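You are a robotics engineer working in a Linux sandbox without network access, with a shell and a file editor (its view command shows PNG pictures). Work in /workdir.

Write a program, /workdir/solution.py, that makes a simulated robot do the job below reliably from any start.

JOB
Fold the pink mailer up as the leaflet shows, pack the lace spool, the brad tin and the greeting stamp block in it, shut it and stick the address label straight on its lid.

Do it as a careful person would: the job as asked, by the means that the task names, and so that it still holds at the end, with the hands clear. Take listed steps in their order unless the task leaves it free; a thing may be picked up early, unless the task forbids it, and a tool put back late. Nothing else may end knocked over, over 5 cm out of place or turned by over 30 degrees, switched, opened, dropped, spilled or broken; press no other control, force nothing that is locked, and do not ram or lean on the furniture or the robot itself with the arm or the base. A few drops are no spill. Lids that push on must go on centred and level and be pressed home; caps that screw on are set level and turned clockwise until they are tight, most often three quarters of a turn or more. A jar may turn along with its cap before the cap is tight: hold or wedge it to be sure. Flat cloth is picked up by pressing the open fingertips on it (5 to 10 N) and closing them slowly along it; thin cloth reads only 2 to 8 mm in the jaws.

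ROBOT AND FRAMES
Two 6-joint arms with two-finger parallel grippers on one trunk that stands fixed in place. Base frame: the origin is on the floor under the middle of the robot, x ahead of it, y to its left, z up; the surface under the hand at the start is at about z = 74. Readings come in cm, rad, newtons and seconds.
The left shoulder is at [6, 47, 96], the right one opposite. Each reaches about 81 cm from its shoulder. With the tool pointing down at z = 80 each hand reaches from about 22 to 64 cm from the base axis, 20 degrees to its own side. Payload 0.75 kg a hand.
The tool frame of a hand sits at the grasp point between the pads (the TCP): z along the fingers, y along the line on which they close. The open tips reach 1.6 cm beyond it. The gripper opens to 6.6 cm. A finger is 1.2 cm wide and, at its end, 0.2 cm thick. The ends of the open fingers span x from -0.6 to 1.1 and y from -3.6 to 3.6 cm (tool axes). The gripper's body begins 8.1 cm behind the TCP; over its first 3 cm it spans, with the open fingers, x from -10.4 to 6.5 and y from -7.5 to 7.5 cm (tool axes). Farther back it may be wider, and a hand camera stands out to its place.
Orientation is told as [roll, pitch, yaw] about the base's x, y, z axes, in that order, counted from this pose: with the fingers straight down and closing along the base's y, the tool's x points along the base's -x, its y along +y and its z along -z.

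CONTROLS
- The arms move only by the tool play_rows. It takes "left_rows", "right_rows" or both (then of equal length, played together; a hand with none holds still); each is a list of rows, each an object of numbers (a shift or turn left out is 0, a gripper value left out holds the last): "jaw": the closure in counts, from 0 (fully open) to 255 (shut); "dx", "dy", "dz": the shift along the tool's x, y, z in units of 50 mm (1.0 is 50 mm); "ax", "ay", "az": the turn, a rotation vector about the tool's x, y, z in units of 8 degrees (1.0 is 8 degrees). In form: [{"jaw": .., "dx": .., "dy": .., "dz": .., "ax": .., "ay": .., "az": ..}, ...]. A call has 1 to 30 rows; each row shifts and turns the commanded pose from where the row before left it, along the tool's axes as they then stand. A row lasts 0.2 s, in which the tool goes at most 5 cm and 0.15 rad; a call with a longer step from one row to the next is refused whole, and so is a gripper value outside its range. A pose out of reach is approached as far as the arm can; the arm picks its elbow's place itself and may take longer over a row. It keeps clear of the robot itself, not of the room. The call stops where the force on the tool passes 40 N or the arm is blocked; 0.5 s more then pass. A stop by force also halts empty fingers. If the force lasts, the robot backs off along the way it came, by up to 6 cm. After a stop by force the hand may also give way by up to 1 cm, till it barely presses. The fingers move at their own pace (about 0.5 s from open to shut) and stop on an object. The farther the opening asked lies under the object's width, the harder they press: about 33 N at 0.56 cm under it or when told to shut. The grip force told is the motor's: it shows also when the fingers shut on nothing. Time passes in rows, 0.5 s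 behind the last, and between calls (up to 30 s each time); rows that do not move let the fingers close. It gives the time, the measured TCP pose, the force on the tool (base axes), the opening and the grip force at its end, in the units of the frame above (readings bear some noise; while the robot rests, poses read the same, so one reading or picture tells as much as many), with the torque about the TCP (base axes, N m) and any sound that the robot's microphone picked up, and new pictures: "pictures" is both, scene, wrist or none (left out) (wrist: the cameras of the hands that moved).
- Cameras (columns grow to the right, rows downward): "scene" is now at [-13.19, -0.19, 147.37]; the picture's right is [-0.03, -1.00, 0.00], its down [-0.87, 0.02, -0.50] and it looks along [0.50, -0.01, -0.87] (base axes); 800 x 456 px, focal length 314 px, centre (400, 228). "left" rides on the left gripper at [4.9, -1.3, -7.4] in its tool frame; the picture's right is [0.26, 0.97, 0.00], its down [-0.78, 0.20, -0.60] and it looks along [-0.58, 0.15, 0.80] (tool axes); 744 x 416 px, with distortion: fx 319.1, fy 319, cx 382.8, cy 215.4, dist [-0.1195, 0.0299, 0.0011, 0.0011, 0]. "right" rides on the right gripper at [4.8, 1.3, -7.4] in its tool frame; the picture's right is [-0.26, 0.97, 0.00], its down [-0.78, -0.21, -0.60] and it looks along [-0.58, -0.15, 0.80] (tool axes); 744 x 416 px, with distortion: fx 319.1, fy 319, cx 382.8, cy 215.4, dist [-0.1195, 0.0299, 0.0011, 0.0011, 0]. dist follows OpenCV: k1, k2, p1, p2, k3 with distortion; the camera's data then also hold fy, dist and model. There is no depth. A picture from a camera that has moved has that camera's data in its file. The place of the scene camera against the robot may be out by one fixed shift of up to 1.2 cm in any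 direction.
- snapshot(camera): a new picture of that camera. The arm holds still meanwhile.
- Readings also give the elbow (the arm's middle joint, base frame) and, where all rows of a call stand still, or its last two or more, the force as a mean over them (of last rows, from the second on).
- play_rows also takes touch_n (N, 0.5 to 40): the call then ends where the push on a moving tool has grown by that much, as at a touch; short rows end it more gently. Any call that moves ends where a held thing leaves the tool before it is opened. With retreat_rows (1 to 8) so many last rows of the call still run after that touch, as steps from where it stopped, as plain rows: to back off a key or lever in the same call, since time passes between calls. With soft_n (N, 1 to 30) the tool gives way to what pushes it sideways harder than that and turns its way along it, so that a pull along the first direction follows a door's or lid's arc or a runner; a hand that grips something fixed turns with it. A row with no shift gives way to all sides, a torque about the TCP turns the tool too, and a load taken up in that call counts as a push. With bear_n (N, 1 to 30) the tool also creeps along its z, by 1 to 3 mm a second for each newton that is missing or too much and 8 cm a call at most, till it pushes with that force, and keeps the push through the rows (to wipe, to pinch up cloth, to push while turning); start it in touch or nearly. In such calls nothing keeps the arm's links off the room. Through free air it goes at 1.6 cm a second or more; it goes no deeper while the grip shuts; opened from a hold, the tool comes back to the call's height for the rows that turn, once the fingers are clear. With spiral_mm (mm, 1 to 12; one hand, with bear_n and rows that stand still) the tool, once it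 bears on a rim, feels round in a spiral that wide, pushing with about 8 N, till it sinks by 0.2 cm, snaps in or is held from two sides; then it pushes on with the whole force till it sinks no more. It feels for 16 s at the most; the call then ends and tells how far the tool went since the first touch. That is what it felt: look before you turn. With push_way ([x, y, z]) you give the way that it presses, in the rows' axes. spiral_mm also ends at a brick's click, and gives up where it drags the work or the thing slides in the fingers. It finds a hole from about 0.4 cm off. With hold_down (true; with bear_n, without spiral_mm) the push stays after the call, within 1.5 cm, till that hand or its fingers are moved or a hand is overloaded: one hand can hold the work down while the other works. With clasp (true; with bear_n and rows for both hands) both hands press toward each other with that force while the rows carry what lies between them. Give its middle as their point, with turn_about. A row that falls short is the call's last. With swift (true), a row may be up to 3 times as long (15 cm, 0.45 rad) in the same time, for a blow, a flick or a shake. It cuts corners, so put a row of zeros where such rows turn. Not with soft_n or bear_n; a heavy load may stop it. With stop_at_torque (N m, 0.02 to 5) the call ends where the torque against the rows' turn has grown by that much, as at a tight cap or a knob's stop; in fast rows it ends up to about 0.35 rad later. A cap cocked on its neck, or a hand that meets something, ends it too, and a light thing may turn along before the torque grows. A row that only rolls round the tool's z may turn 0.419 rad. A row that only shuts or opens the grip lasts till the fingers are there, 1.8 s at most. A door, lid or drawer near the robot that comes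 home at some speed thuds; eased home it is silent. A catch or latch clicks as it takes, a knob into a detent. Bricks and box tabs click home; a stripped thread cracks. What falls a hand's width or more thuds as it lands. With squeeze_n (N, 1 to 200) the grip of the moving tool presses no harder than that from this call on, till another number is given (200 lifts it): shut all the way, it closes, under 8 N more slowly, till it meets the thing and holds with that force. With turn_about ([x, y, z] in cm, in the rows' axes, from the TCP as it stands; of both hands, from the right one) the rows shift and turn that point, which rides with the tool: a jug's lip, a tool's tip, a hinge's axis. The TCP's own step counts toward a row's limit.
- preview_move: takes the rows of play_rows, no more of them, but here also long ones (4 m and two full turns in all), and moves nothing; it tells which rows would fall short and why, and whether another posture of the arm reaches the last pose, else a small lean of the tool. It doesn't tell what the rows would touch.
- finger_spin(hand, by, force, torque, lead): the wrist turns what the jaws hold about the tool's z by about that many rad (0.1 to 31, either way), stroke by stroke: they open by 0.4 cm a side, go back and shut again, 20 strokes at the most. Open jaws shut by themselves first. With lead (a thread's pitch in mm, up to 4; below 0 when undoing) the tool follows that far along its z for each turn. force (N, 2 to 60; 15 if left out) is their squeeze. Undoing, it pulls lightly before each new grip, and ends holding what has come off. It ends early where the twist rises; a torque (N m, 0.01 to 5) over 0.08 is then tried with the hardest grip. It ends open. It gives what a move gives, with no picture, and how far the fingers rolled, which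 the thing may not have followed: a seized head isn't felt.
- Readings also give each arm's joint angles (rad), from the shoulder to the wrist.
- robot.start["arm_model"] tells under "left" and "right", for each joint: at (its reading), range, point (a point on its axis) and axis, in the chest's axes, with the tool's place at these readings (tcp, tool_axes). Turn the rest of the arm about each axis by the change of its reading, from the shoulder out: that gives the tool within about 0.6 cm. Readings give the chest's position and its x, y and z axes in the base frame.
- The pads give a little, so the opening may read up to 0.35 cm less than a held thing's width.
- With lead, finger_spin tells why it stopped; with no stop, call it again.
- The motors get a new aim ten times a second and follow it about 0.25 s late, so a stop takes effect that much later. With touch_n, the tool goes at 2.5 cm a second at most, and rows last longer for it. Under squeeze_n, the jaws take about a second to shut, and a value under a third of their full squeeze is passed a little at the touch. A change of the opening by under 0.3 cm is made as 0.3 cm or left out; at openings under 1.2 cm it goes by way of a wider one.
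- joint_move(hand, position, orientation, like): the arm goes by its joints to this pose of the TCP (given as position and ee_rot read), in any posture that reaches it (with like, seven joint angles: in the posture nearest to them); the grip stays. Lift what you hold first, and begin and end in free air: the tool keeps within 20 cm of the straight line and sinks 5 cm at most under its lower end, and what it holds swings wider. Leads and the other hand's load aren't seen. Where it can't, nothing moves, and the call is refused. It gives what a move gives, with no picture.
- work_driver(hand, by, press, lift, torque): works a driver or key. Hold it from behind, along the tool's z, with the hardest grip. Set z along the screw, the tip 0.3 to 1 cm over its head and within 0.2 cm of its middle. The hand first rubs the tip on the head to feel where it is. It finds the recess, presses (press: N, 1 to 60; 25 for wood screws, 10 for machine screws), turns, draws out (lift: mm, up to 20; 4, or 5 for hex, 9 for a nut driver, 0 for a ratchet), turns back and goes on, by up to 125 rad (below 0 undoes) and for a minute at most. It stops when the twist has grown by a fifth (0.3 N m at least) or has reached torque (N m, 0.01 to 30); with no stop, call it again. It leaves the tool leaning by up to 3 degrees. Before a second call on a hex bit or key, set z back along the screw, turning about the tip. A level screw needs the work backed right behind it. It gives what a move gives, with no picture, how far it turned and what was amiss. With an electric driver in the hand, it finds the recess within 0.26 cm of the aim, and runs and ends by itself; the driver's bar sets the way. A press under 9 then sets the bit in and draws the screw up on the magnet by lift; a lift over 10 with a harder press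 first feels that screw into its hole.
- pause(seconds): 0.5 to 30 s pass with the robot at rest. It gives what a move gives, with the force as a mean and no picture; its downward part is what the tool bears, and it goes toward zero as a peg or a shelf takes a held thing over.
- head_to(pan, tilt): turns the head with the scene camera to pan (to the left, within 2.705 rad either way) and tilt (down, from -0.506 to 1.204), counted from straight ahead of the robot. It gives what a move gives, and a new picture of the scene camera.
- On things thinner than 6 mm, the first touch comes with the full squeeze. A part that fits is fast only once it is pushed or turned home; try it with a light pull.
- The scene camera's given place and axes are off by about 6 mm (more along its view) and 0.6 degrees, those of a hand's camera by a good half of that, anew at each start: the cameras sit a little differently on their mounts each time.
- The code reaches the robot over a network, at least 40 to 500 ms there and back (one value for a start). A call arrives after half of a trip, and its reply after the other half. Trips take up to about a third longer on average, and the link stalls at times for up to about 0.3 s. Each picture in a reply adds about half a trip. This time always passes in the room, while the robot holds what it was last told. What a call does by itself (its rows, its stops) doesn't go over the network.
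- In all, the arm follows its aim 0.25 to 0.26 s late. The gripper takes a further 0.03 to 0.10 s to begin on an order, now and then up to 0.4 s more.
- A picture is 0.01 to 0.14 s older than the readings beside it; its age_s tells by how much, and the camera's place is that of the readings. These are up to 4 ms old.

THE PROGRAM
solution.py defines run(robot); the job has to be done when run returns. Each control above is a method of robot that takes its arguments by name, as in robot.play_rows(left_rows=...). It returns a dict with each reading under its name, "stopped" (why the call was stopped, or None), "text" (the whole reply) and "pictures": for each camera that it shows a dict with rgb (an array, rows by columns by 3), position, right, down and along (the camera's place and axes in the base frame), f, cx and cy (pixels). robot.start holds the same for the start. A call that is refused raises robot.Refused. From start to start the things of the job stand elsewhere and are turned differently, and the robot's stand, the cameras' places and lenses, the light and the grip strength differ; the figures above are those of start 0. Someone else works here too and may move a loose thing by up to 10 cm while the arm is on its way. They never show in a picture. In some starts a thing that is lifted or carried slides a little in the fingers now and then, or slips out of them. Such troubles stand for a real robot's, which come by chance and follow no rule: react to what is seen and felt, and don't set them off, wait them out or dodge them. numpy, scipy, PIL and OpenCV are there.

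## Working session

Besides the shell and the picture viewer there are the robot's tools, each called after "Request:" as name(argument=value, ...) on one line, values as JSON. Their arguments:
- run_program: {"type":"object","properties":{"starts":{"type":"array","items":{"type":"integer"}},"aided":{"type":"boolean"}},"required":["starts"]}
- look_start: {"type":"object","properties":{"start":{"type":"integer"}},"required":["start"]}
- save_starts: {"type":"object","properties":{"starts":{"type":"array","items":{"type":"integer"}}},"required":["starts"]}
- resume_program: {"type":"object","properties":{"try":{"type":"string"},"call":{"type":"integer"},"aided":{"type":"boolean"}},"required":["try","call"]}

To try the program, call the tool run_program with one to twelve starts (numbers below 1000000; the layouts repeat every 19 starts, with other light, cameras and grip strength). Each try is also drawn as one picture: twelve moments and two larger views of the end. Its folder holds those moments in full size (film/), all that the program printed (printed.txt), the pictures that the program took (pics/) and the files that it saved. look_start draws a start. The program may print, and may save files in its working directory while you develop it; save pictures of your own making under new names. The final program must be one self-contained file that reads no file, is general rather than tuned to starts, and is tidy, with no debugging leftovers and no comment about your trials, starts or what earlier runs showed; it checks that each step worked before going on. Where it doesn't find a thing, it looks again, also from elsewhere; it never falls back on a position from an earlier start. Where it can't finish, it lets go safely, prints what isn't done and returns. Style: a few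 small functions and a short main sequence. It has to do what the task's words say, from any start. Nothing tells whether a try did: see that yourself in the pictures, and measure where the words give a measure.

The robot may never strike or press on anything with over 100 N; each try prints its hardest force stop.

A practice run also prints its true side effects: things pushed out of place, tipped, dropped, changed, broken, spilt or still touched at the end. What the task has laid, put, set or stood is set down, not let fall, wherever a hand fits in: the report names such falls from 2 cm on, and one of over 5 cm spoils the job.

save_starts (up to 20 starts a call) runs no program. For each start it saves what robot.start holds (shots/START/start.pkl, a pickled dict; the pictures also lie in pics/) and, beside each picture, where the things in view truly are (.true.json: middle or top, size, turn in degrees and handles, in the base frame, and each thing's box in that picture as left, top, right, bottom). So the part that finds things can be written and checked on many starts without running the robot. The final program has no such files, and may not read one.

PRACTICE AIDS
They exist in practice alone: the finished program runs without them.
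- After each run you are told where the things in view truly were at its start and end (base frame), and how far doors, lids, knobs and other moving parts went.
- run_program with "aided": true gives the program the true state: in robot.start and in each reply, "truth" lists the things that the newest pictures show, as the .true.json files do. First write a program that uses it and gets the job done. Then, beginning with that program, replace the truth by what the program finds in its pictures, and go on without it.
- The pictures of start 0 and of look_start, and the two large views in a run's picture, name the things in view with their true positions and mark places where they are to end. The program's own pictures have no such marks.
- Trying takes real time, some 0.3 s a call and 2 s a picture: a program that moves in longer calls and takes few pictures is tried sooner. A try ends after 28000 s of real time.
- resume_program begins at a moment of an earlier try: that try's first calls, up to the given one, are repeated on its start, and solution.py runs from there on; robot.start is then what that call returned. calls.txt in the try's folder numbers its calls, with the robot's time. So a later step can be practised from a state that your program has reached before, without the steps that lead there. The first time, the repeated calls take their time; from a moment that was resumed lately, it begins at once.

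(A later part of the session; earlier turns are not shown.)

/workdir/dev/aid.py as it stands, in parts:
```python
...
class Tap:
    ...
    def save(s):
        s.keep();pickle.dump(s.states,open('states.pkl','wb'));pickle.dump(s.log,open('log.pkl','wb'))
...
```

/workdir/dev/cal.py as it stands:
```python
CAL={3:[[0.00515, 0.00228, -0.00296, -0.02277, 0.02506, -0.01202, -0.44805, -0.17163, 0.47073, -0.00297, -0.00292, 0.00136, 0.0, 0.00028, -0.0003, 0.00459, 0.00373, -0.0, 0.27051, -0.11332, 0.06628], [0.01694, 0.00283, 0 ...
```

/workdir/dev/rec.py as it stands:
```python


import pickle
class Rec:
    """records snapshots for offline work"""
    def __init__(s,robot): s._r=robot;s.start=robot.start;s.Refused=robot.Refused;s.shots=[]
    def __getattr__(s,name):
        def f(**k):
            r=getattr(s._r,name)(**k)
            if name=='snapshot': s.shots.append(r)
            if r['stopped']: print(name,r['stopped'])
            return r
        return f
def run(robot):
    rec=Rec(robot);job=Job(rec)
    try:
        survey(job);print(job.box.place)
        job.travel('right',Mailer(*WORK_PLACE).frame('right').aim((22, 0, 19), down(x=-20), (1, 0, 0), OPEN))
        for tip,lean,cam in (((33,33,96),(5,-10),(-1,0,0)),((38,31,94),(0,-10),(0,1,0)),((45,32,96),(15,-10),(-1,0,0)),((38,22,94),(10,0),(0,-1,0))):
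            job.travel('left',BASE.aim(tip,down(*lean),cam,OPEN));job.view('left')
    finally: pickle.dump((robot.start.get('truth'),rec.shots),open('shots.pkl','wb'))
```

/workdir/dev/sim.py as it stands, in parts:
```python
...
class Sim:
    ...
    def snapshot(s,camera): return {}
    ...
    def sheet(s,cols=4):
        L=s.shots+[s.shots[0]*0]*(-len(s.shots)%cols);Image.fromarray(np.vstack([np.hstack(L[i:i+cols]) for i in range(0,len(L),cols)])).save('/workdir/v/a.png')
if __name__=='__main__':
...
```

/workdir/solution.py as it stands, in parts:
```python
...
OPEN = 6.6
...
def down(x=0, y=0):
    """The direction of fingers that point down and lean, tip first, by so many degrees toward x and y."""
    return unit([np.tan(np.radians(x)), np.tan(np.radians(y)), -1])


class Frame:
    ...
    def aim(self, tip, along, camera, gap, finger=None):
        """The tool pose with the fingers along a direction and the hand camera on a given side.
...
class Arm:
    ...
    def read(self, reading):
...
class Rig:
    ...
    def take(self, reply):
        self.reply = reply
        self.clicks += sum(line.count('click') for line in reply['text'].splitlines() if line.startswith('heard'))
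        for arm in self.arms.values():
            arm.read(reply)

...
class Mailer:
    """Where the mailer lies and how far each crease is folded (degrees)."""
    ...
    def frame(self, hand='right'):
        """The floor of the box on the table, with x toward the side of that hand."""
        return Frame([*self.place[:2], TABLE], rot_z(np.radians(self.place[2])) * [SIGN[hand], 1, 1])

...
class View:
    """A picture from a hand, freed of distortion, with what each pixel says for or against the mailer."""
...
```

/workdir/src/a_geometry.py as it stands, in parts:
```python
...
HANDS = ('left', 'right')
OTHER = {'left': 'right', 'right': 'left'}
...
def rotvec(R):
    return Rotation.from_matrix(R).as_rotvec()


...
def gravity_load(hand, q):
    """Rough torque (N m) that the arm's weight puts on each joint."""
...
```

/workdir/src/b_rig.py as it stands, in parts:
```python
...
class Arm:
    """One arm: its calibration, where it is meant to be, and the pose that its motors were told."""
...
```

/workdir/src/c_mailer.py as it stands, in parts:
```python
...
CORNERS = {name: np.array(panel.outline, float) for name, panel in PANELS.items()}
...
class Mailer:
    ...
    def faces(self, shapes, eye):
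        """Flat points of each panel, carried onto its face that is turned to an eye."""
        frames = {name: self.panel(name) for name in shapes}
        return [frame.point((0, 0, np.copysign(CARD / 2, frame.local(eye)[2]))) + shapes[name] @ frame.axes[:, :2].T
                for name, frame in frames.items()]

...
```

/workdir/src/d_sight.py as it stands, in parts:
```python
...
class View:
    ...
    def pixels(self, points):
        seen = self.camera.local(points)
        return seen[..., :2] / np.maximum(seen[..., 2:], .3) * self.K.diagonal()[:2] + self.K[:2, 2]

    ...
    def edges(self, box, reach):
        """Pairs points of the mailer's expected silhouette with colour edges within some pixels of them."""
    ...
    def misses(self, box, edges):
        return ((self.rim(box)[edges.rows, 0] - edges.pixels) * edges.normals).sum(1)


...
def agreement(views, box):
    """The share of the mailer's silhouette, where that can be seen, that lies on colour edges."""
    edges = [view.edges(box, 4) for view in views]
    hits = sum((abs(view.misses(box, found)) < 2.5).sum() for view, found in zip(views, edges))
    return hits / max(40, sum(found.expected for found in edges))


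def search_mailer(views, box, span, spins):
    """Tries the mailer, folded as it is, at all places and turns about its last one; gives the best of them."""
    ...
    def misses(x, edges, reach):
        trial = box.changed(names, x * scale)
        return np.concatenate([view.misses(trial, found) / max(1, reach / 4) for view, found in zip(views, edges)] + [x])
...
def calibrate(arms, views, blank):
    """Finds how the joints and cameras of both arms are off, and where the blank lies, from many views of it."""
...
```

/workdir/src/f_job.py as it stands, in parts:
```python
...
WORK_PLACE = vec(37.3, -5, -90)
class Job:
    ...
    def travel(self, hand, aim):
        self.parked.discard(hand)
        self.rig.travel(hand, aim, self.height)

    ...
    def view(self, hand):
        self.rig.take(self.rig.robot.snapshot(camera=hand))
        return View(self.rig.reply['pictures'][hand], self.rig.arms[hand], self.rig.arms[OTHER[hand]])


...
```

Request:
run_program(starts=[0,5,12,17,18])

```text
start 0: the program crashed; ended at 13 s after 7 calls; force stops 0; side effects: none; picture: runs/073_start0/film.png
truly, at the start (base frame, cm): pink mailer middle [31.5, -7.0, 74.1], turned -54.0 degrees; lace spool middle [28.0, 34.5, 75.3], turned 88.0 degrees; pink mailer inside top [31.9, -6.8, 74.3], turned -54.0 degrees; brad tin middle [27.6, 25.1, 75.3], turned -92.0 degrees; greeting stamp block middle [32.8, 29.6, 75.3], turned -92.0 degrees; address label middle [39.6, 29.4, 82.0], turned -92.0 degrees; pink mailer back wall middle [38.6, -1.8, 74.1], turned to -0.0 degrees (shut 90.0, open 0.0); pink mailer left back ear middle [31.7, 7.4, 74.1], turned to 0.0 degrees (shut 90.0, open 0.0); pink mailer lid middle [45.6, 3.3, 74.1], turned to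 -0.0 degrees (shut 90.0, open 0.0); pink mailer left outer wall middle [24.1, 3.0, 74.1], turned to -0.0 degrees (shut 90.0, open 0.0); pink mailer right back ear middle [45.3, -11.1, 74.1], turned to 0.0 degrees (shut 90.0, open 0.0); pink mailer front wall middle [24.5, -12.2, 74.1], turned to 0.0 degrees (shut 90.0, open 0.0); pink mailer left lid wing middle [39.4, 11.8, 74.1], turned to 0.0 degrees (shut 90.0, open 0.0); pink mailer right outer wall middle [39.0, -17.1, 74.1], turned to -0.0 degrees (shut 90.0, open 0.0); pink mailer left wall top middle [22.1, 5.8, 74.1], turned to 0.0 degrees (shut 90.0, open 0.0); pink mailer right lid wing middle [51.9, -5.1, 74.1], turned to 0.0 degrees (shut 90.0, open 0.0)
truly, at the end (base frame, cm): pink mailer middle [31.5, -7.0, 74.1], turned -54.0 degrees; lace spool middle [28.0, 34.5, 75.3], turned 88.0 degrees; pink mailer inside top [31.9, -6.8, 74.3], turned -54.0 degrees; brad tin middle [27.6, 25.1, 75.3], turned -92.0 degrees; greeting stamp block middle [32.8, 29.6, 75.3], turned -92.0 degrees; address label middle [39.6, 29.4, 82.0], turned -92.0 degrees; pink mailer left lid wing middle [39.4, 11.8, 74.1], turned to 0.0 degrees (shut 90.0, open 0.0); label feeder middle [43.7, 29.3, 78.2], turned -92.0 degrees; pink mailer right inner wall middle [43.1, -22.6, 74.1], turned to 0.0 degrees (shut 90.0, open 0.0); pink mailer right front ear middle [31.4, -21.4, 74.1], turned to -0.0 degrees (shut 90.0, open 0.0); pink mailer right wall top middle [41.0, -19.9, 74.1], turned to 0.0 degrees (shut 90.0, open 0.0); pink mailer left back ear middle [31.7, 7.4, 74.1], turned to 0.0 degrees (shut 90.0, open 0.0); brown project board middle [37.6, 29.5, 74.2], turned -92.0 degrees; pink mailer right outer wall middle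 [39.0, -17.1, 74.1], turned to -0.0 degrees (shut 90.0, open 0.0); pink t-shirt middle [45.8, -40.4, 77.3], its own corners (two of the hem, then the upper outer ends) [[43.4, -43.3, 74.1], [44.4, -37.4, 74.1], [42.8, -31.5, 74.1], [50.4, -45.0, 74.1]], the middle of its top edge [47.2, -37.7, 80.0], 19% lying open; pink mailer lid middle [45.6, 3.3, 74.1], turned to -0.0 degrees (shut 90.0, open 0.0)
truly, parts that move: pink mailer back wall turns from 90 (shut) to 0 (open) degrees: -0 at the start, -0 to -0 on the way, -0 at the end; pink mailer left back ear turns from 90 (shut) to 0 (open) degrees: 0 at the start, 0 to 0 on the way, 0 at the end; pink mailer lid turns from 90 (shut) to 0 (open) degrees: -0 at the start, -0 to -0 on the way, -0 at the end; pink mailer left outer wall turns from 90 (shut) to 0 (open) degrees: -0 at the start, -0 to -0 on the way, -0 at the end; pink mailer right back ear turns from 90 (shut) to 0 (open) degrees: 0 at the start, 0 to 0 on the way, 0 at the end; pink mailer front wall turns from 90 (shut) to 0 (open) degrees: 0 at the start, 0 to 0 on the way, 0 at the end; pink mailer left lid wing turns from 90 (shut) to 0 (open) degrees: 0 at the start, 0 to 0 on the way, 0 at the end; pink mailer right outer wall turns from 90 (shut) to 0 (open) degrees: -0 at the start, -0 to -0 on the way, -0 at the end
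Traceback (most recent call last):
  File "solution.py", line 656, in run
    survey(job);print(job.box.place)
    ~~~~~~^^^^^
  File "solution.py", line 632, in survey
    views = [job.view(hand) for hand in HANDS]
             ~~~~~~~~^^^^^^
  File "solution.py", line 621, in view
    self.rig.take(self.rig.robot.snapshot(camera=hand))
    ~~~~~~~~~~~~~^^^^^^^^^^^^^^^^^^^^^^^^^^^^^^^^^^^^^^
  File "solution.py", line 293, in take
    arm.read(reply)
    ~~~~~~~~^^^^^^^
  File "solution.py", line 214, in read
    R = Rotation.from_euler('xyz', reading[self.hand + '_ee_rot']).as_matrix() @ FINGERS_DOWN
                                   ~~~~~~~^^^^^^^^^^^^^^^^^^^^^^^
KeyError: 'left_ee_rot'

start 5: the program crashed; ended at 13 s after 7 calls; force stops 0; side effects: none; picture: runs/073_start5/film.png
truly, at the start (base frame, cm): pink mailer middle [28.7, -3.7, 74.1], turned -118.0 degrees; lace spool middle [31.9, 34.3, 75.3], turned 80.0 degrees; pink mailer inside top [29.1, -3.9, 74.3], turned -118.0 degrees; brad tin middle [30.2, 25.0, 75.3], turned -100.0 degrees; greeting stamp block middle [36.0, 28.8, 75.3], turned -100.0 degrees; address label middle [42.7, 27.6, 82.0], turned -100.0 degrees; pink mailer left front ear middle [26.6, 10.5, 74.1], turned to -0.0 degrees (shut 90.0, open 0.0); pink mailer left outer wall middle [34.7, 7.3, 74.1], turned to -0.0 degrees (shut 90.0, open 0.0); pink mailer front wall middle [21.0, 0.5, 74.1], turned to 0.0 degrees (shut 90.0, open 0.0); pink mailer left wall top middle [36.3, 10.3, 74.1], turned to 0.0 degrees (shut 90.0, open 0.0); pink mailer left back ear middle [41.8, 2.3, 74.1], turned to 0.0 degrees (shut 90.0, open 0.0); pink mailer left inner wall middle [38.0, 13.4, 74.1], turned to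 0.0 degrees (shut 90.0, open 0.0); pink mailer back wall middle [36.5, -7.9, 74.1], turned to -0.0 degrees (shut 90.0, open 0.0); brick chimney middle [45.5, 41.5, 75.7], turned -82.0 degrees; label feeder middle [46.7, 26.9, 78.2], turned -100.0 degrees; pink mailer right outer wall middle [22.8, -14.7, 74.1], turned to -0.0 degrees (shut 90.0, open 0.0)
truly, at the end (base frame, cm): pink mailer middle [28.7, -3.7, 74.1], turned -118.0 degrees; lace spool middle [31.9, 34.3, 75.3], turned 80.0 degrees; pink mailer inside top [29.1, -3.9, 74.3], turned -118.0 degrees; brad tin middle [30.2, 25.0, 75.3], turned -100.0 degrees; greeting stamp block middle [36.0, 28.8, 75.3], turned -100.0 degrees; address label middle [42.7, 27.6, 82.0], turned -100.0 degrees; pink mailer left inner wall middle [38.0, 13.4, 74.1], turned to 0.0 degrees (shut 90.0, open 0.0); label feeder middle [46.7, 26.9, 78.2], turned -100.0 degrees; pink mailer right lid wing middle [39.1, -21.3, 74.1], turned to 0.0 degrees (shut 90.0, open 0.0); pink mailer left wall top middle [36.3, 10.3, 74.1], turned to 0.0 degrees (shut 90.0, open 0.0); pink mailer left outer wall middle [34.7, 7.3, 74.1], turned to -0.0 degrees (shut 90.0, open 0.0); brown project board middle [40.7, 27.9, 74.2], turned -100.0 degrees; pink mailer right back ear middle [30.9, -18.0, 74.1], turned to 0.0 degrees (shut 90.0, open 0.0); pink t-shirt middle [45.8, -40.4, 77.3], its own corners (two of the hem, then the upper outer ends) [[43.4, -43.3, 74.1], [44.5, -37.4, 74.1], [42.8, -31.5, 74.1], [50.4, -45.0, 74.1]], the middle of its top edge [47.2, -37.7, 80.0], 19% lying open; pink mailer left front ear middle [26.6, 10.5, 74.1], turned to -0.0 degrees (shut 90.0, open 0.0); pink mailer left back ear middle [41.8, 2.3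, 74.1], turned to 0.0 degrees (shut 90.0, open 0.0)
truly, parts that move: pink mailer left front ear turns from 90 (shut) to 0 (open) degrees: -0 at the start, -0 to -0 on the way, -0 at the end; pink mailer left outer wall turns from 90 (shut) to 0 (open) degrees: -0 at the start, -0 to -0 on the way, -0 at the end; pink mailer front wall turns from 90 (shut) to 0 (open) degrees: 0 at the start, 0 to 0 on the way, 0 at the end; pink mailer left wall top turns from 90 (shut) to 0 (open) degrees: 0 at the start, 0 to 0 on the way, 0 at the end; pink mailer left back ear turns from 90 (shut) to 0 (open) degrees: 0 at the start, 0 to 0 on the way, 0 at the end; pink mailer left inner wall turns from 90 (shut) to 0 (open) degrees: 0 at the start, 0 to 0 on the way, 0 at the end; pink mailer back wall turns from 90 (shut) to 0 (open) degrees: -0 at the start, -0 to -0 on the way, -0 at the end; pink mailer right outer wall turns from 90 (shut) to 0 (open) degrees: -0 at the start, -0 to -0 on the way, -0 at the end
Traceback (most recent call last):
  File "solution.py", line 656, in run
    survey(job);print(job.box.place)
    ~~~~~~^^^^^
  File "solution.py", line 632, in survey
    views = [job.view(hand) for hand in HANDS]
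             ~~~~~~~~^^^^^^
  File "solution.py", line 621, in view
    self.rig.take(self.rig.robot.snapshot(camera=hand))
    ~~~~~~~~~~~~~^^^^^^^^^^^^^^^^^^^^^^^^^^^^^^^^^^^^^^
  File "solution.py", line 293, in take
    arm.read(reply)
    ~~~~~~~~^^^^^^^
  File "solution.py", line 214, in read
    R = Rotation.from_euler('xyz', reading[self.hand + '_ee_rot']).as_matrix() @ FINGERS_DOWN
                                   ~~~~~~~^^^^^^^^^^^^^^^^^^^^^^^
KeyError: 'left_ee_rot'

start 12: the program crashed; ended at 11 s after 7 calls; force stops 0; side effects: none; picture: runs/073_start12/film.png
truly, at the start (base frame, cm): pink mailer middle [25.0, -5.9, 74.1], turned -91.0 degrees; lace spool middle [35.8, 34.5, 75.3], turned 83.0 degrees; pink mailer inside top [25.4, -5.9, 74.3], turned -91.0 degrees; brad tin middle [34.6, 25.1, 75.3], turned -97.0 degrees; greeting stamp block middle [40.2, 29.2, 75.3], turned -97.0 degrees; address label middle [47.0, 28.3, 82.0], turned -97.0 degrees; pink mailer left outer wall middle [25.2, 6.6, 74.1], turned to -0.0 degrees (shut 90.0, open 0.0); pink mailer left back ear middle [33.8, 5.5, 74.1], turned to 0.0 degrees (shut 90.0, open 0.0); pink mailer left wall top middle [25.2, 10.1, 74.1], turned to 0.0 degrees (shut 90.0, open 0.0); pink mailer back wall middle [33.8, -6.0, 74.1], turned to -0.0 degrees (shut 90.0, open 0.0); pink mailer left inner wall middle [25.3, 13.5, 74.1], turned to 0.0 degrees (shut 90.0, open 0.0); brick chimney middle [45.5, 41.5, 75.7], turned -82.0 degrees; pink mailer left lid wing middle [42.6, 4.4, 74.1], turned to 0.0 degrees (shut 90.0, open 0.0); pink mailer front wall middle [16.2, -5.8, 74.1], turned to -0.0 degrees (shut 90.0, open 0.0); little street lamp middle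 [52.0, 43.0, 77.8], turned 90.0 degrees; label feeder middle [51.0, 27.8, 78.2], turned -97.0 degrees
truly, at the end (base frame, cm): pink mailer middle [25.0, -5.9, 74.1], turned -91.0 degrees; lace spool middle [35.8, 34.5, 75.3], turned 83.0 degrees; pink mailer inside top [25.4, -5.9, 74.3], turned -91.0 degrees; brad tin middle [34.6, 25.1, 75.3], turned -97.0 degrees; greeting stamp block middle [40.2, 29.2, 75.3], turned -97.0 degrees; address label middle [47.0, 28.3, 82.0], turned -97.0 degrees; pink mailer right back ear middle [33.5, -17.5, 74.1], turned to 0.0 degrees (shut 90.0, open 0.0); pink t-shirt middle [45.8, -40.4, 77.3], its own corners (two of the hem, then the upper outer ends) [[43.4, -43.3, 74.1], [44.5, -37.4, 74.1], [42.8, -31.5, 74.1], [50.4, -45.0, 74.1]], the middle of its top edge [47.2, -37.7, 80.0], 19% lying open; pink mailer left back ear middle [33.8, 5.5, 74.1], turned to 0.0 degrees (shut 90.0, open 0.0); pink mailer left inner wall middle [25.3, 13.5, 74.1], turned to 0.0 degrees (shut 90.0, open 0.0); label feeder middle [51.0, 27.8, 78.2], turned -97.0 degrees; pink mailer right lid wing middle [42.3, -16.7, 74.1], turned to 0.0 degrees (shut 90.0, open 0.0); brown project board middle [44.9, 28.6, 74.2], turned -97.0 degrees; pink mailer left wall top middle [25.2, 10.1, 74.1], turned to 0.0 degrees (shut 90.0, open 0.0); pink mailer left lid wing middle [42.6, 4.4, 74.1], turned to 0.0 degrees (shut 90.0, open 0.0); pink mailer right inner wall middle [24.7, -25.3, 74.1], turned to 0.0 degrees (shut 90.0, open 0.0)
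truly, parts that move: pink mailer left outer wall turns from 90 (shut) to 0 (open) degrees: -0 at the start, -0 to -0 on the way, -0 at the end; pink mailer left back ear turns from 90 (shut) to 0 (open) degrees: 0 at the start, 0 to 0 on the way, 0 at the end; pink mailer left wall top turns from 90 (shut) to 0 (open) degrees: 0 at the start, 0 to 0 on the way, 0 at the end; pink mailer back wall turns from 90 (shut) to 0 (open) degrees: -0 at the start, -0 to -0 on the way, -0 at the end; pink mailer left inner wall turns from 90 (shut) to 0 (open) degrees: 0 at the start, 0 to 0 on the way, 0 at the end; pink mailer left lid wing turns from 90 (shut) to 0 (open) degrees: 0 at the start, 0 to 0 on the way, 0 at the end; pink mailer front wall turns from 90 (shut) to 0 (open) degrees: -0 at the start, -0 to -0 on the way, -0 at the end; pink mailer lid turns from 90 (shut) to 0 (open) degrees: -0 at the start, -0 to -0 on the way, -0 at the end
Traceback (most recent call last):
  File "solution.py", line 656, in run
    survey(job);print(job.box.place)
    ~~~~~~^^^^^
  File "solution.py", line 632, in survey
    views = [job.view(hand) for hand in HANDS]
             ~~~~~~~~^^^^^^
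  File "solution.py", line 621, in view
    self.rig.take(self.rig.robot.snapshot(camera=hand))
    ~~~~~~~~~~~~~^^^^^^^^^^^^^^^^^^^^^^^^^^^^^^^^^^^^^^
  File "solution.py", line 293, in take
    arm.read(reply)
    ~~~~~~~~^^^^^^^
  File "solution.py", line 214, in read
    R = Rotation.from_euler('xyz', reading[self.hand + '_ee_rot']).as_matrix() @ FINGERS_DOWN
                                   ~~~~~~~^^^^^^^^^^^^^^^^^^^^^^^
KeyError: 'left_ee_rot'

start 17: the program crashed; ended at 13 s after 7 calls; force stops 0; side effects: none; picture: runs/073_start17/film.png
truly, at the start (base frame, cm): pink mailer middle [32.9, -7.7, 74.1], turned -63.0 degrees; lace spool middle [29.4, 35.8, 75.3], turned 84.0 degrees; pink mailer inside top [33.2, -7.5, 74.3], turned -63.0 degrees; brad tin middle [28.3, 26.4, 75.3], turned -96.0 degrees; greeting stamp block middle [33.8, 30.6, 75.3], turned -96.0 degrees; address label middle [40.6, 29.8, 82.0], turned -96.0 degrees; pink mailer left outer wall middle [27.2, 3.5, 74.1], turned to -0.0 degrees (shut 90.0, open 0.0); pink mailer left wall top middle [25.7, 6.6, 74.1], turned to 0.0 degrees (shut 90.0, open 0.0); pink mailer left back ear middle [35.4, 6.5, 74.1], turned to 0.0 degrees (shut 90.0, open 0.0); pink mailer left inner wall middle [24.1, 9.6, 74.1], turned to 0.0 degrees (shut 90.0, open 0.0); pink mailer left front ear middle [20.0, -1.3, 74.1], turned to -0.0 degrees (shut 90.0, open 0.0); pink mailer back wall middle [40.7, -3.7, 74.1], turned to -0.0 degrees (shut 90.0, open 0.0); pink mailer front wall middle [25.0, -11.7, 74.1], turned to 0.0 degrees (shut 90.0, open 0.0); pink mailer left lid wing middle [43.7, 9.6, 74.1], turned to 0.0 degrees (shut 90.0, open 0.0); label feeder middle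 [44.7, 29.3, 78.2], turned -96.0 degrees; pink mailer lid middle [48.4, 0.2, 74.1], turned to -0.0 degrees (shut 90.0, open 0.0)
truly, at the end (base frame, cm): pink mailer middle [32.9, -7.7, 74.1], turned -63.0 degrees; lace spool middle [29.4, 35.8, 75.3], turned 84.0 degrees; pink mailer inside top [33.2, -7.5, 74.3], turned -63.0 degrees; brad tin middle [28.3, 26.4, 75.3], turned -96.0 degrees; greeting stamp block middle [33.8, 30.6, 75.3], turned -96.0 degrees; address label middle [40.6, 29.8, 82.0], turned -96.0 degrees; pink mailer right inner wall middle [41.6, -25.0, 74.1], turned to 0.0 degrees (shut 90.0, open 0.0); label feeder middle [44.7, 29.3, 78.2], turned -96.0 degrees; pink mailer right wall top middle [40.1, -22.0, 74.1], turned to 0.0 degrees (shut 90.0, open 0.0); pink mailer right outer wall middle [38.5, -18.8, 74.1], turned to -0.0 degrees (shut 90.0, open 0.0); pink mailer right front ear middle [30.3, -21.9, 74.1], turned to -0.0 degrees (shut 90.0, open 0.0); pink mailer left lid wing middle [43.7, 9.6, 74.1], turned to 0.0 degrees (shut 90.0, open 0.0); pink mailer left back ear middle [35.4, 6.5, 74.1], turned to 0.0 degrees (shut 90.0, open 0.0); pink t-shirt middle [45.8, -40.4, 77.3], its own corners (two of the hem, then the upper outer ends) [[43.4, -43.3, 74.1], [44.4, -37.4, 74.1], [42.8, -31.5, 74.1], [50.4, -45.0, 74.1]], the middle of its top edge [47.2, -37.7, 80.0], 19% lying open; brown project board middle [38.6, 30.0, 74.2], turned -96.0 degrees; pink mailer left inner wall middle [24.1, 9.6, 74.1], turned to 0.0 degrees (shut 90.0, open 0.0)
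truly, parts that move: pink mailer left outer wall turns from 90 (shut) to 0 (open) degrees: -0 at the start, -0 to -0 on the way, -0 at the end; pink mailer left wall top turns from 90 (shut) to 0 (open) degrees: 0 at the start, 0 to 0 on the way, 0 at the end; pink mailer left back ear turns from 90 (shut) to 0 (open) degrees: 0 at the start, 0 to 0 on the way, 0 at the end; pink mailer left inner wall turns from 90 (shut) to 0 (open) degrees: 0 at the start, 0 to 0 on the way, 0 at the end; pink mailer left front ear turns from 90 (shut) to 0 (open) degrees: -0 at the start, -0 to -0 on the way, -0 at the end; pink mailer back wall turns from 90 (shut) to 0 (open) degrees: -0 at the start, -0 to -0 on the way, -0 at the end; pink mailer front wall turns from 90 (shut) to 0 (open) degrees: 0 at the start, 0 to 0 on the way, 0 at the end; pink mailer left lid wing turns from 90 (shut) to 0 (open) degrees: 0 at the start, 0 to 0 on the way, 0 at the end
Traceback (most recent call last):
  File "solution.py", line 656, in run
    survey(job);print(job.box.place)
    ~~~~~~^^^^^
  File "solution.py", line 632, in survey
    views = [job.view(hand) for hand in HANDS]
             ~~~~~~~~^^^^^^
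  File "solution.py", line 621, in view
    self.rig.take(self.rig.robot.snapshot(camera=hand))
    ~~~~~~~~~~~~~^^^^^^^^^^^^^^^^^^^^^^^^^^^^^^^^^^^^^^
  File "solution.py", line 293, in take
    arm.read(reply)
    ~~~~~~~~^^^^^^^
  File "solution.py", line 214, in read
    R = Rotation.from_euler('xyz', reading[self.hand + '_ee_rot']).as_matrix() @ FINGERS_DOWN
                                   ~~~~~~~^^^^^^^^^^^^^^^^^^^^^^^
KeyError: 'left_ee_rot'

start 18: the program crashed; ended at 12 s after 7 calls; force stops 0; side effects: none; picture: runs/073_start18/film.png
truly, at the start (base frame, cm): pink mailer middle [26.2, -3.9, 74.1], turned -86.0 degrees; lace spool middle [50.2, 24.0, 75.3], turned -96.0 degrees; pink mailer inside top [26.6, -3.9, 74.3], turned -86.0 degrees; brad tin middle [51.1, 33.3, 75.3], turned 84.0 degrees; greeting stamp block middle [45.7, 29.2, 75.3], turned 84.0 degrees; address label middle [38.8, 29.8, 82.0], turned 84.0 degrees; pink mailer back wall middle [35.0, -3.4, 74.1], turned to -0.0 degrees (shut 90.0, open 0.0); pink mailer lid middle [43.6, -2.8, 74.1], turned to -0.0 degrees (shut 90.0, open 0.0); pink mailer left back ear middle [34.1, 8.1, 74.1], turned to 0.0 degrees (shut 90.0, open 0.0); pink mailer left lid wing middle [43.0, 7.7, 74.1], turned to 0.0 degrees (shut 90.0, open 0.0); pink mailer right back ear middle [35.6, -14.9, 74.1], turned to 0.0 degrees (shut 90.0, open 0.0); pink mailer left outer wall middle [25.4, 8.5, 74.1], turned to -0.0 degrees (shut 90.0, open 0.0); pink mailer right lid wing middle [44.3, -13.3, 74.1], turned to 0.0 degrees (shut 90.0, open 0.0); pink mailer tuck flap middle [51.9, -2.3, 74.1], turned to -0.0 degrees (shut 90.0, open 0.0); label feeder middle [34.8, 30.2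, 78.2], turned 84.0 degrees; pink mailer right outer wall middle [27.0, -16.4, 74.1], turned to -0.0 degrees (shut 90.0, open 0.0)
truly, at the end (base frame, cm): pink mailer middle [26.2, -3.9, 74.1], turned -86.0 degrees; lace spool middle [50.2, 24.0, 75.3], turned -96.0 degrees; pink mailer inside top [26.6, -3.9, 74.3], turned -86.0 degrees; brad tin middle [51.1, 33.3, 75.3], turned 84.0 degrees; greeting stamp block middle [45.7, 29.2, 75.3], turned 84.0 degrees; address label middle [38.8, 29.8, 82.0], turned 84.0 degrees; label feeder middle [34.8, 30.2, 78.2], turned 84.0 degrees; pink mailer left back ear middle [34.1, 8.1, 74.1], turned to 0.0 degrees (shut 90.0, open 0.0); pink mailer left lid wing middle [43.0, 7.7, 74.1], turned to 0.0 degrees (shut 90.0, open 0.0); pink t-shirt middle [45.8, -40.4, 77.3], its own corners (two of the hem, then the upper outer ends) [[43.4, -43.3, 74.1], [44.4, -37.4, 74.1], [42.8, -31.5, 74.1], [50.4, -45.0, 74.1]], the middle of its top edge [47.2, -37.7, 80.0], 19% lying open; pink mailer right inner wall middle [27.5, -23.3, 74.1], turned to 0.0 degrees (shut 90.0, open 0.0); pink mailer left inner wall middle [25.0, 15.4, 74.1], turned to 0.0 degrees (shut 90.0, open 0.0); brown project board middle [40.9, 29.6, 74.2], turned 84.0 degrees; pink mailer left wall top middle [25.2, 12.0, 74.1], turned to 0.0 degrees (shut 90.0, open 0.0); pink mailer right wall top middle [27.2, -19.9, 74.1], turned to 0.0 degrees (shut 90.0, open 0.0); pink mailer right back ear middle [35.6, -14.9, 74.1], turned to 0.0 degrees (shut 90.0, open 0.0)
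truly, parts that move: pink mailer back wall turns from 90 (shut) to 0 (open) degrees: -0 at the start, -0 to -0 on the way, -0 at the end; pink mailer lid turns from 90 (shut) to 0 (open) degrees: -0 at the start, -0 to -0 on the way, -0 at the end; pink mailer left back ear turns from 90 (shut) to 0 (open) degrees: 0 at the start, 0 to 0 on the way, 0 at the end; pink mailer left lid wing turns from 90 (shut) to 0 (open) degrees: 0 at the start, 0 to 0 on the way, 0 at the end; pink mailer right back ear turns from 90 (shut) to 0 (open) degrees: 0 at the start, 0 to 0 on the way, 0 at the end; pink mailer left outer wall turns from 90 (shut) to 0 (open) degrees: -0 at the start, -0 to -0 on the way, -0 at the end; pink mailer right lid wing turns from 90 (shut) to 0 (open) degrees: 0 at the start, 0 to 0 on the way, 0 at the end; pink mailer tuck flap turns from 90 (shut) to 0 (open) degrees: -0 at the start, -0 to -0 on the way, -0 at the end
Traceback (most recent call last):
  File "solution.py", line 656, in run
    survey(job);print(job.box.place)
    ~~~~~~^^^^^
  File "solution.py", line 632, in survey
    views = [job.view(hand) for hand in HANDS]
             ~~~~~~~~^^^^^^
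  File "solution.py", line 621, in view
    self.rig.take(self.rig.robot.snapshot(camera=hand))
    ~~~~~~~~~~~~~^^^^^^^^^^^^^^^^^^^^^^^^^^^^^^^^^^^^^^
  File "solution.py", line 293, in take
    arm.read(reply)
    ~~~~~~~~^^^^^^^
  File "solution.py", line 214, in read
    R = Rotation.from_euler('xyz', reading[self.hand + '_ee_rot']).as_matrix() @ FINGERS_DOWN
                                   ~~~~~~~^^^^^^^^^^^^^^^^^^^^^^^
KeyError: 'left_ee_rot'
```

```bash
cd /workdir; python3 - <<'EOF'
p='src/f_job.py';s=open(p).read()
s=s.replace("""        self.rig.take(self.rig.robot.snapshot(camera=hand))
        return View(self.rig.reply['pictures'][hand], self""","""        picture = self.rig.robot.snapshot(camera=hand)['pictures'][hand]
        return View(picture, self""")
open(p,'w').write(s)
p='dev/rec.py';s=open(p).read()
s=s.replace("if name=='snapshot': s.shots.append(r)","if name=='snapshot': s.shots.append((k['camera'],r,s.last))\n            else: s.last=r")
s=s.replace("if r['stopped']:","if r.get('stopped'):")
s=s.replace("        job.travel('right',Mailer(*WORK_PLACE).frame('right').aim((22, 0, 19), down(x=-20), (1, 0, 0), OPEN))\n","")
open(p,'w').write(s)
EOF
cat src/[a-d]_*.py src/f_job.py dev/rec.py > solution.py
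```

```text
(no output)
```

Request:
run_program(starts=[0])

```text
start 0: the program ran to its end; ended at 90 s after 46 calls; force stops 0; side effects: none; picture: runs/074_start0/film.png
truly, at the start (base frame, cm): pink mailer middle [31.5, -7.0, 74.1], turned -54.0 degrees; lace spool middle [28.0, 34.5, 75.3], turned 88.0 degrees; pink mailer inside top [31.9, -6.8, 74.3], turned -54.0 degrees; brad tin middle [27.6, 25.1, 75.3], turned -92.0 degrees; greeting stamp block middle [32.8, 29.6, 75.3], turned -92.0 degrees; address label middle [39.6, 29.4, 82.0], turned -92.0 degrees; pink mailer back wall middle [38.6, -1.8, 74.1], turned to -0.0 degrees (shut 90.0, open 0.0); pink mailer left back ear middle [31.7, 7.4, 74.1], turned to 0.0 degrees (shut 90.0, open 0.0); pink mailer lid middle [45.6, 3.3, 74.1], turned to -0.0 degrees (shut 90.0, open 0.0); pink mailer left outer wall middle [24.1, 3.0, 74.1], turned to -0.0 degrees (shut 90.0, open 0.0); pink mailer right back ear middle [45.3, -11.1, 74.1], turned to 0.0 degrees (shut 90.0, open 0.0); pink mailer front wall middle [24.5, -12.2, 74.1], turned to 0.0 degrees (shut 90.0, open 0.0); pink mailer left lid wing middle [39.4, 11.8, 74.1], turned to 0.0 degrees (shut 90.0, open 0.0); pink mailer right outer wall middle [39.0, -17.1, 74.1], turned to -0.0 degrees (shut 90.0, open 0.0); pink mailer left wall top middle [22.1, 5.8, 74.1], turned to 0.0 degrees (shut 90.0, open 0.0); pink mailer right lid wing middle [51.9, -5.1, 74.1], turned to 0.0 degrees (shut 90.0, open 0.0)
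truly, at the end (base frame, cm): pink mailer middle [31.5, -7.0, 74.1], turned -54.0 degrees; lace spool middle [28.0, 34.5, 75.3], turned 88.0 degrees; pink mailer inside top [31.9, -6.8, 74.3], turned -54.0 degrees; brad tin middle [27.6, 25.1, 75.3], turned -92.0 degrees; greeting stamp block middle [32.8, 29.6, 75.3], turned -92.0 degrees; address label middle [39.6, 29.4, 82.0], turned -92.0 degrees; label feeder middle [43.7, 29.3, 78.2], turned -92.0 degrees; pink mailer right inner wall middle [43.1, -22.6, 74.1], turned to 0.0 degrees (shut 90.0, open 0.0); pink mailer right wall top middle [41.0, -19.9, 74.1], turned to 0.0 degrees (shut 90.0, open 0.0); pink mailer right front ear middle [31.4, -21.4, 74.1], turned to -0.0 degrees (shut 90.0, open 0.0); brown project board middle [37.6, 29.5, 74.2], turned -92.0 degrees; pink mailer right outer wall middle [39.0, -17.1, 74.1], turned to -0.0 degrees (shut 90.0, open 0.0); pink t-shirt middle [45.8, -40.4, 77.3], its own corners (two of the hem, then the upper outer ends) [[43.4, -43.3, 74.1], [44.4, -37.4, 74.1], [42.8, -31.5, 74.1], [50.4, -45.0, 74.1]], the middle of its top edge [47.2, -37.7, 80.0], 19% lying open; pink mailer left lid wing middle [39.4, 11.8, 74.1], turned to 0.0 degrees (shut 90.0, open 0.0); pink mailer left back ear middle [31.7, 7.4, 74.1], turned to 0.0 degrees (shut 90.0, open 0.0); pink mailer right back ear middle [45.3, -11.1, 74.1], turned to 0.0 degrees (shut 90.0, open 0.0)
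truly, parts that move: pink mailer back wall turns from 90 (shut) to 0 (open) degrees: -0 at the start, -0 to -0 on the way, -0 at the end; pink mailer left back ear turns from 90 (shut) to 0 (open) degrees: 0 at the start, 0 to 0 on the way, 0 at the end; pink mailer lid turns from 90 (shut) to 0 (open) degrees: -0 at the start, -0 to -0 on the way, -0 at the end; pink mailer left outer wall turns from 90 (shut) to 0 (open) degrees: -0 at the start, -0 to -0 on the way, -0 at the end; pink mailer right back ear turns from 90 (shut) to 0 (open) degrees: 0 at the start, 0 to 0 on the way, 0 at the end; pink mailer front wall turns from 90 (shut) to 0 (open) degrees: 0 at the start, 0 to 0 on the way, 0 at the end; pink mailer left lid wing turns from 90 (shut) to 0 (open) degrees: 0 at the start, 0 to 0 on the way, 0 at the end; pink mailer right outer wall turns from 90 (shut) to 0 (open) degrees: -0 at the start, -0 to -0 on the way, -0 at the end
[ 31.3  -8.  -54. ]
```

```bash
cd /workdir; cat > dev/vis.py <<'EOF'
import glob,pickle,time,sys
exec(''.join(open(f).read() for f in sorted(glob.glob('/workdir/src/[a-z]_*.py'))))
np.set_printoptions(precision=2,suppress=True,linewidth=170)
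from PIL import Image
def load(run):
    _,shots=pickle.load(open(f'/workdir/runs/{run}/shots.pkl','rb'));arms={h:Arm(h,shots[0][2]) for h in HANDS};views=[]
    for h,r,last in shots:
        for a in arms.values(): a.read(last)
        views.append(View(r['pictures'][h],arms[h],arms[OTHER[h]]))
    return arms,views
def draw(view,box=None,votes=False,reach=4):
    im=view.rgb.copy();im[~view.clear]=im[~view.clear]*.6+(0,0,60)
    if votes: im=np.dstack([128+127*view.votes]*3)
    im=np.ascontiguousarray(im.astype(np.uint8))
    if box is not None:
        for f in box.faces(CORNERS,view.camera.origin): cv2.polylines(im,[np.int32(16*np.clip(view.pixels(f),-1e4,1e4))],True,(0,90,255),1,cv2.LINE_AA,4)
        for p in view.edges(box,reach).pixels: cv2.circle(im,np.int32(16*p),24,(0,200,0),-1,cv2.LINE_AA,4)
    return im
def sheet(ims,cols=4,w=470):
    h=int(w*ims[0].shape[0]/ims[0].shape[1]);S=np.zeros((h*((len(ims)+cols-1)//cols),w*cols,3),np.uint8)
    for k,i in enumerate(ims):
        i=cv2.resize(i,(w,h),interpolation=cv2.INTER_AREA);cv2.putText(i,str(k),(3,14),0,.5,(0,255,0));S[k//cols*h:k//cols*h+h,k%cols*w:k%cols*w+w]=i
    Image.fromarray(S).save('/workdir/v/a.png')
EOF
cat > /tmp/t.py <<'EOF'
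exec(open('/workdir/dev/vis.py').read());exec(open('/workdir/dev/cal.py').read())
arms,views=load('074_start0')
t=time.time();box=search_mailer(views[:2],Mailer(30.3,-5,-90),16,range(-180,180,8));print(box.place,time.time()-t)
t=time.time();box=calibrate([arms[h] for h in HANDS],views[:16],box);print(box.place,time.time()-t)
for h,c in zip(HANDS,np.array(CAL[0])):
    a=arms[h];print(np.degrees(a.offset),a.mount[:3],np.degrees(a.mount[3:]),np.degrees(a.flex),a.shift);print(np.degrees(c[:6]),c[6:9],np.degrees(c[9:12]),np.degrees(c[12:18]),c[18:])
print(np.array([np.median(abs(v.misses(box,v.edges(box,4)))) for v in views[:16]]),np.array([agreement([v],box) for v in views[:16]]))
sheet([draw(v,box) for v in views])
EOF
python3 /tmp/t.py
```

```text
[ 31.3  -8.  -54. ] 1.8580210208892822
[ 31.41  -7.12 -53.66] 5.857746362686157
[ 0.75  0.23 -0.02 -1.34 -0.33  1.35] [0.05 0.18 0.24] [ 0.09  0.38 -0.04] [-0.   -0.02  0.02  0.15 -0.22  0.  ] [-0.01  0.14  0.35]
[ 0.64  0.43 -0.77 -1.27 -0.46  1.12] [0.09 0.14 0.05] [ 0.03  0.35 -0.09] [ 0.   -0.03  0.22  0.21  0.08  0.  ] [0.02 0.21 0.14]
[-0.51 -0.53  0.75  1.18 -0.41 -0.89] [ 0.   -0.09 -0.02] [ 0.44 -0.15 -0.01] [ 0.    0.03 -0.   -0.28 -0.12 -0.  ] [ 0.01 -0.15  0.04]
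[-0.62 -1.    1.07  1.16 -0.44 -0.76] [ 0.02 -0.08  0.13] [ 0.47 -0.19 -0.04] [ 0.    0.07 -0.03  0.43  0.08  0.  ] [0.06 0.08 0.1 ]
[0.26 0.16 0.26 0.33 0.27 0.2  0.21 0.24 0.22 0.19 0.13 0.13 0.24 0.3  0.23 0.25] [0.97 0.95 0.96 0.94 0.96 0.97 0.94 0.95 0.96 0.96 0.98 0.95 0.97 0.79 0.94 0.92]
```

View /workdir/v/a.png

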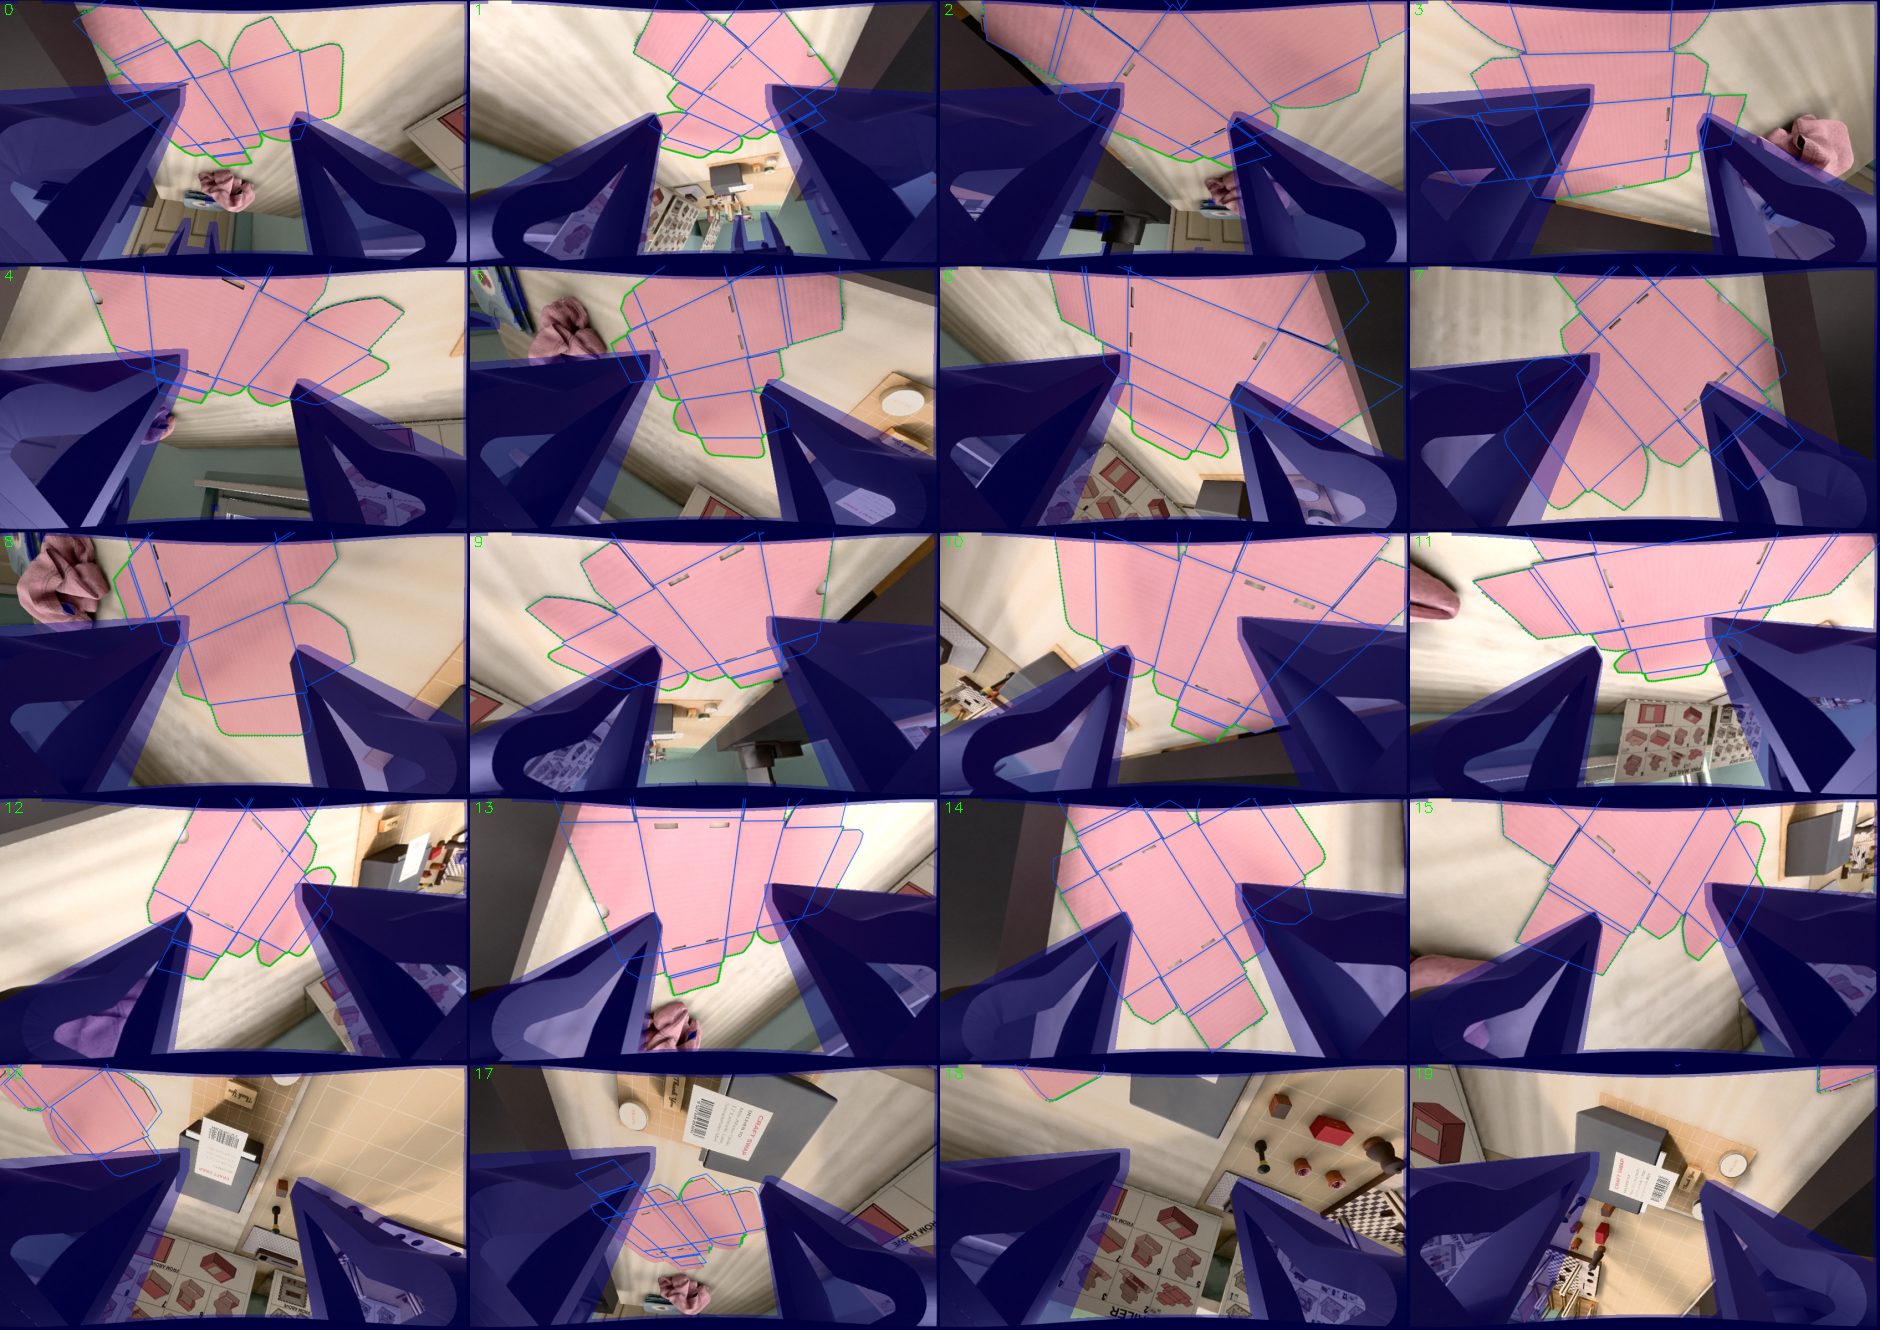

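```bash
cd /workdir; cat >> /tmp/t.py <<'EOF'
_,shots=pickle.load(open(f'/workdir/runs/074_start0/shots.pkl','rb'))
for k,(v,(h,r,last)) in enumerate(zip(views,shots)):
    print(k,np.degrees(v.q).round(),gravity_load(h,v.q)[1:5],r['pictures'][h]['age_s'],v.mount.origin,np.degrees(rotvec(v.mount.axes.T@views[0 if h=='left' else 1].mount.axes)))
sheet([draw(v,box) for v in views[16:20]],2,848)
EOF
python3 /tmp/t.py | tail -20
```

```text
0 [ 36.  10. 103.  19.  57. -63.] [ 5.7   3.53 -0.18  0.1 ] 0.056 [ 4.73 -1.21 -7.36] [ 0. -0.  0.]
1 [ 22.   1. 114.  22.  59. -78.] [ 4.69  3.44 -0.2   0.05] 0.052 [ 4.78  1.29 -7.34] [0. 0. 0.]
2 [ 44.  32.  82.  24.  61. -83.] [ 7.58  3.45 -0.23  0.04] 0.054 [ 4.78 -1.15 -7.36] [ 0.05 -0.03 -0.04]
3 [  55.   45.   51.   -3.   70. -102.] [8.8  3.83 0.03 0.17] 0.038 [ 4.84 -1.14 -7.36] [-0.04 -0.03  0.02]
4 [ 66.  15. 109. -19.  31.  35.] [6.   3.33 0.1  0.27] 0.043 [ 4.74 -1.34 -7.31] [0.04 0.04 0.06]
5 [ 59.   7. 101.  16.  51.  52.] [ 5.66  3.75 -0.14  0.24] 0.047 [ 4.79 -1.41 -7.35] [0.03 0.09 0.03]
6 [ 77.  37.  69. -19.  61. 121.] [8.19 3.71 0.2  0.14] 0.032 [ 4.88 -1.44 -7.32] [-0.08  0.04  0.1 ]
7 [ 49.  20. 101.  49.  35.  82.] [ 6.63  3.52 -0.27  0.11] 0.026 [ 4.89 -1.42 -7.31] [-0.12  0.05  0.01]
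8 [34. 30. 90. 43. 59.  8.] [ 7.24  3.29 -0.36 -0.07] 0.03 [ 4.76 -1.37 -7.34] [-0.03  0.07  0.02]
9 [ 35.  22. 100.  26.  58. -96.] [ 6.42  3.17 -0.22 -0.02] 0.042 [ 4.8   1.23 -7.26] [ 0.12 -0.15 -0.02]
10 [  48.   28.   82.   -1.   56. -109.] [7.39 3.64 0.01 0.17] 0.046 [ 4.84  1.18 -7.36] [-0.05 -0.07  0.  ]
11 [ 58.   1. 129. -15.  24.  25.] [4.41 3.12 0.06 0.29] 0.051 [ 4.84  1.33 -7.33] [0.06 0.03 0.02]
12 [ 50.  -7. 118.  20.  51.  39.] [ 4.07  3.65 -0.18  0.19] 0.045 [ 4.87  1.32 -7.34] [ 0.09 -0.03  0.  ]
13 [ 73.  20.  99. -22.  48. 123.] [6.5  3.41 0.17 0.13] 0.026 [ 4.89  1.35 -7.36] [0.08 0.04 0.02]
14 [ 38.   9. 117.  56.  39.  66.] [ 5.31  3.26 -0.3  -0.02] 0.04 [ 4.87  1.3  -7.35] [ 0.04 -0.02 -0.  ]
15 [ 23.  22. 103.  43.  62.  -5.] [ 6.32  3.01 -0.35 -0.16] 0.045 [ 4.84  1.34 -7.35] [0.05 0.04 0.05]
16 [ 22. -14. 122.   8.  64.  20.] [ 3.32  3.6  -0.08  0.1 ] 0.024 [ 4.77 -1.42 -7.36] [-0.09 -0.01  0.05]
17 [ 21.   1. 110.  10.  66. -73.] [ 4.76  3.47 -0.11  0.03] 0.052 [ 4.74 -1.21 -7.35] [0.03 0.04 0.06]
18 [ 19.   2. 106.   5.  55.  17.] [ 5.12  3.71 -0.05  0.21] 0.023 [ 4.82 -1.42 -7.34] [0.03 0.04 0.04]
19 [ 41.   7. 103.  -7.  63. 134.] [5.4  3.56 0.08 0.09] 0.028 [ 4.98 -1.4  -7.38] [-0.08 -0.07 -0.02]
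```

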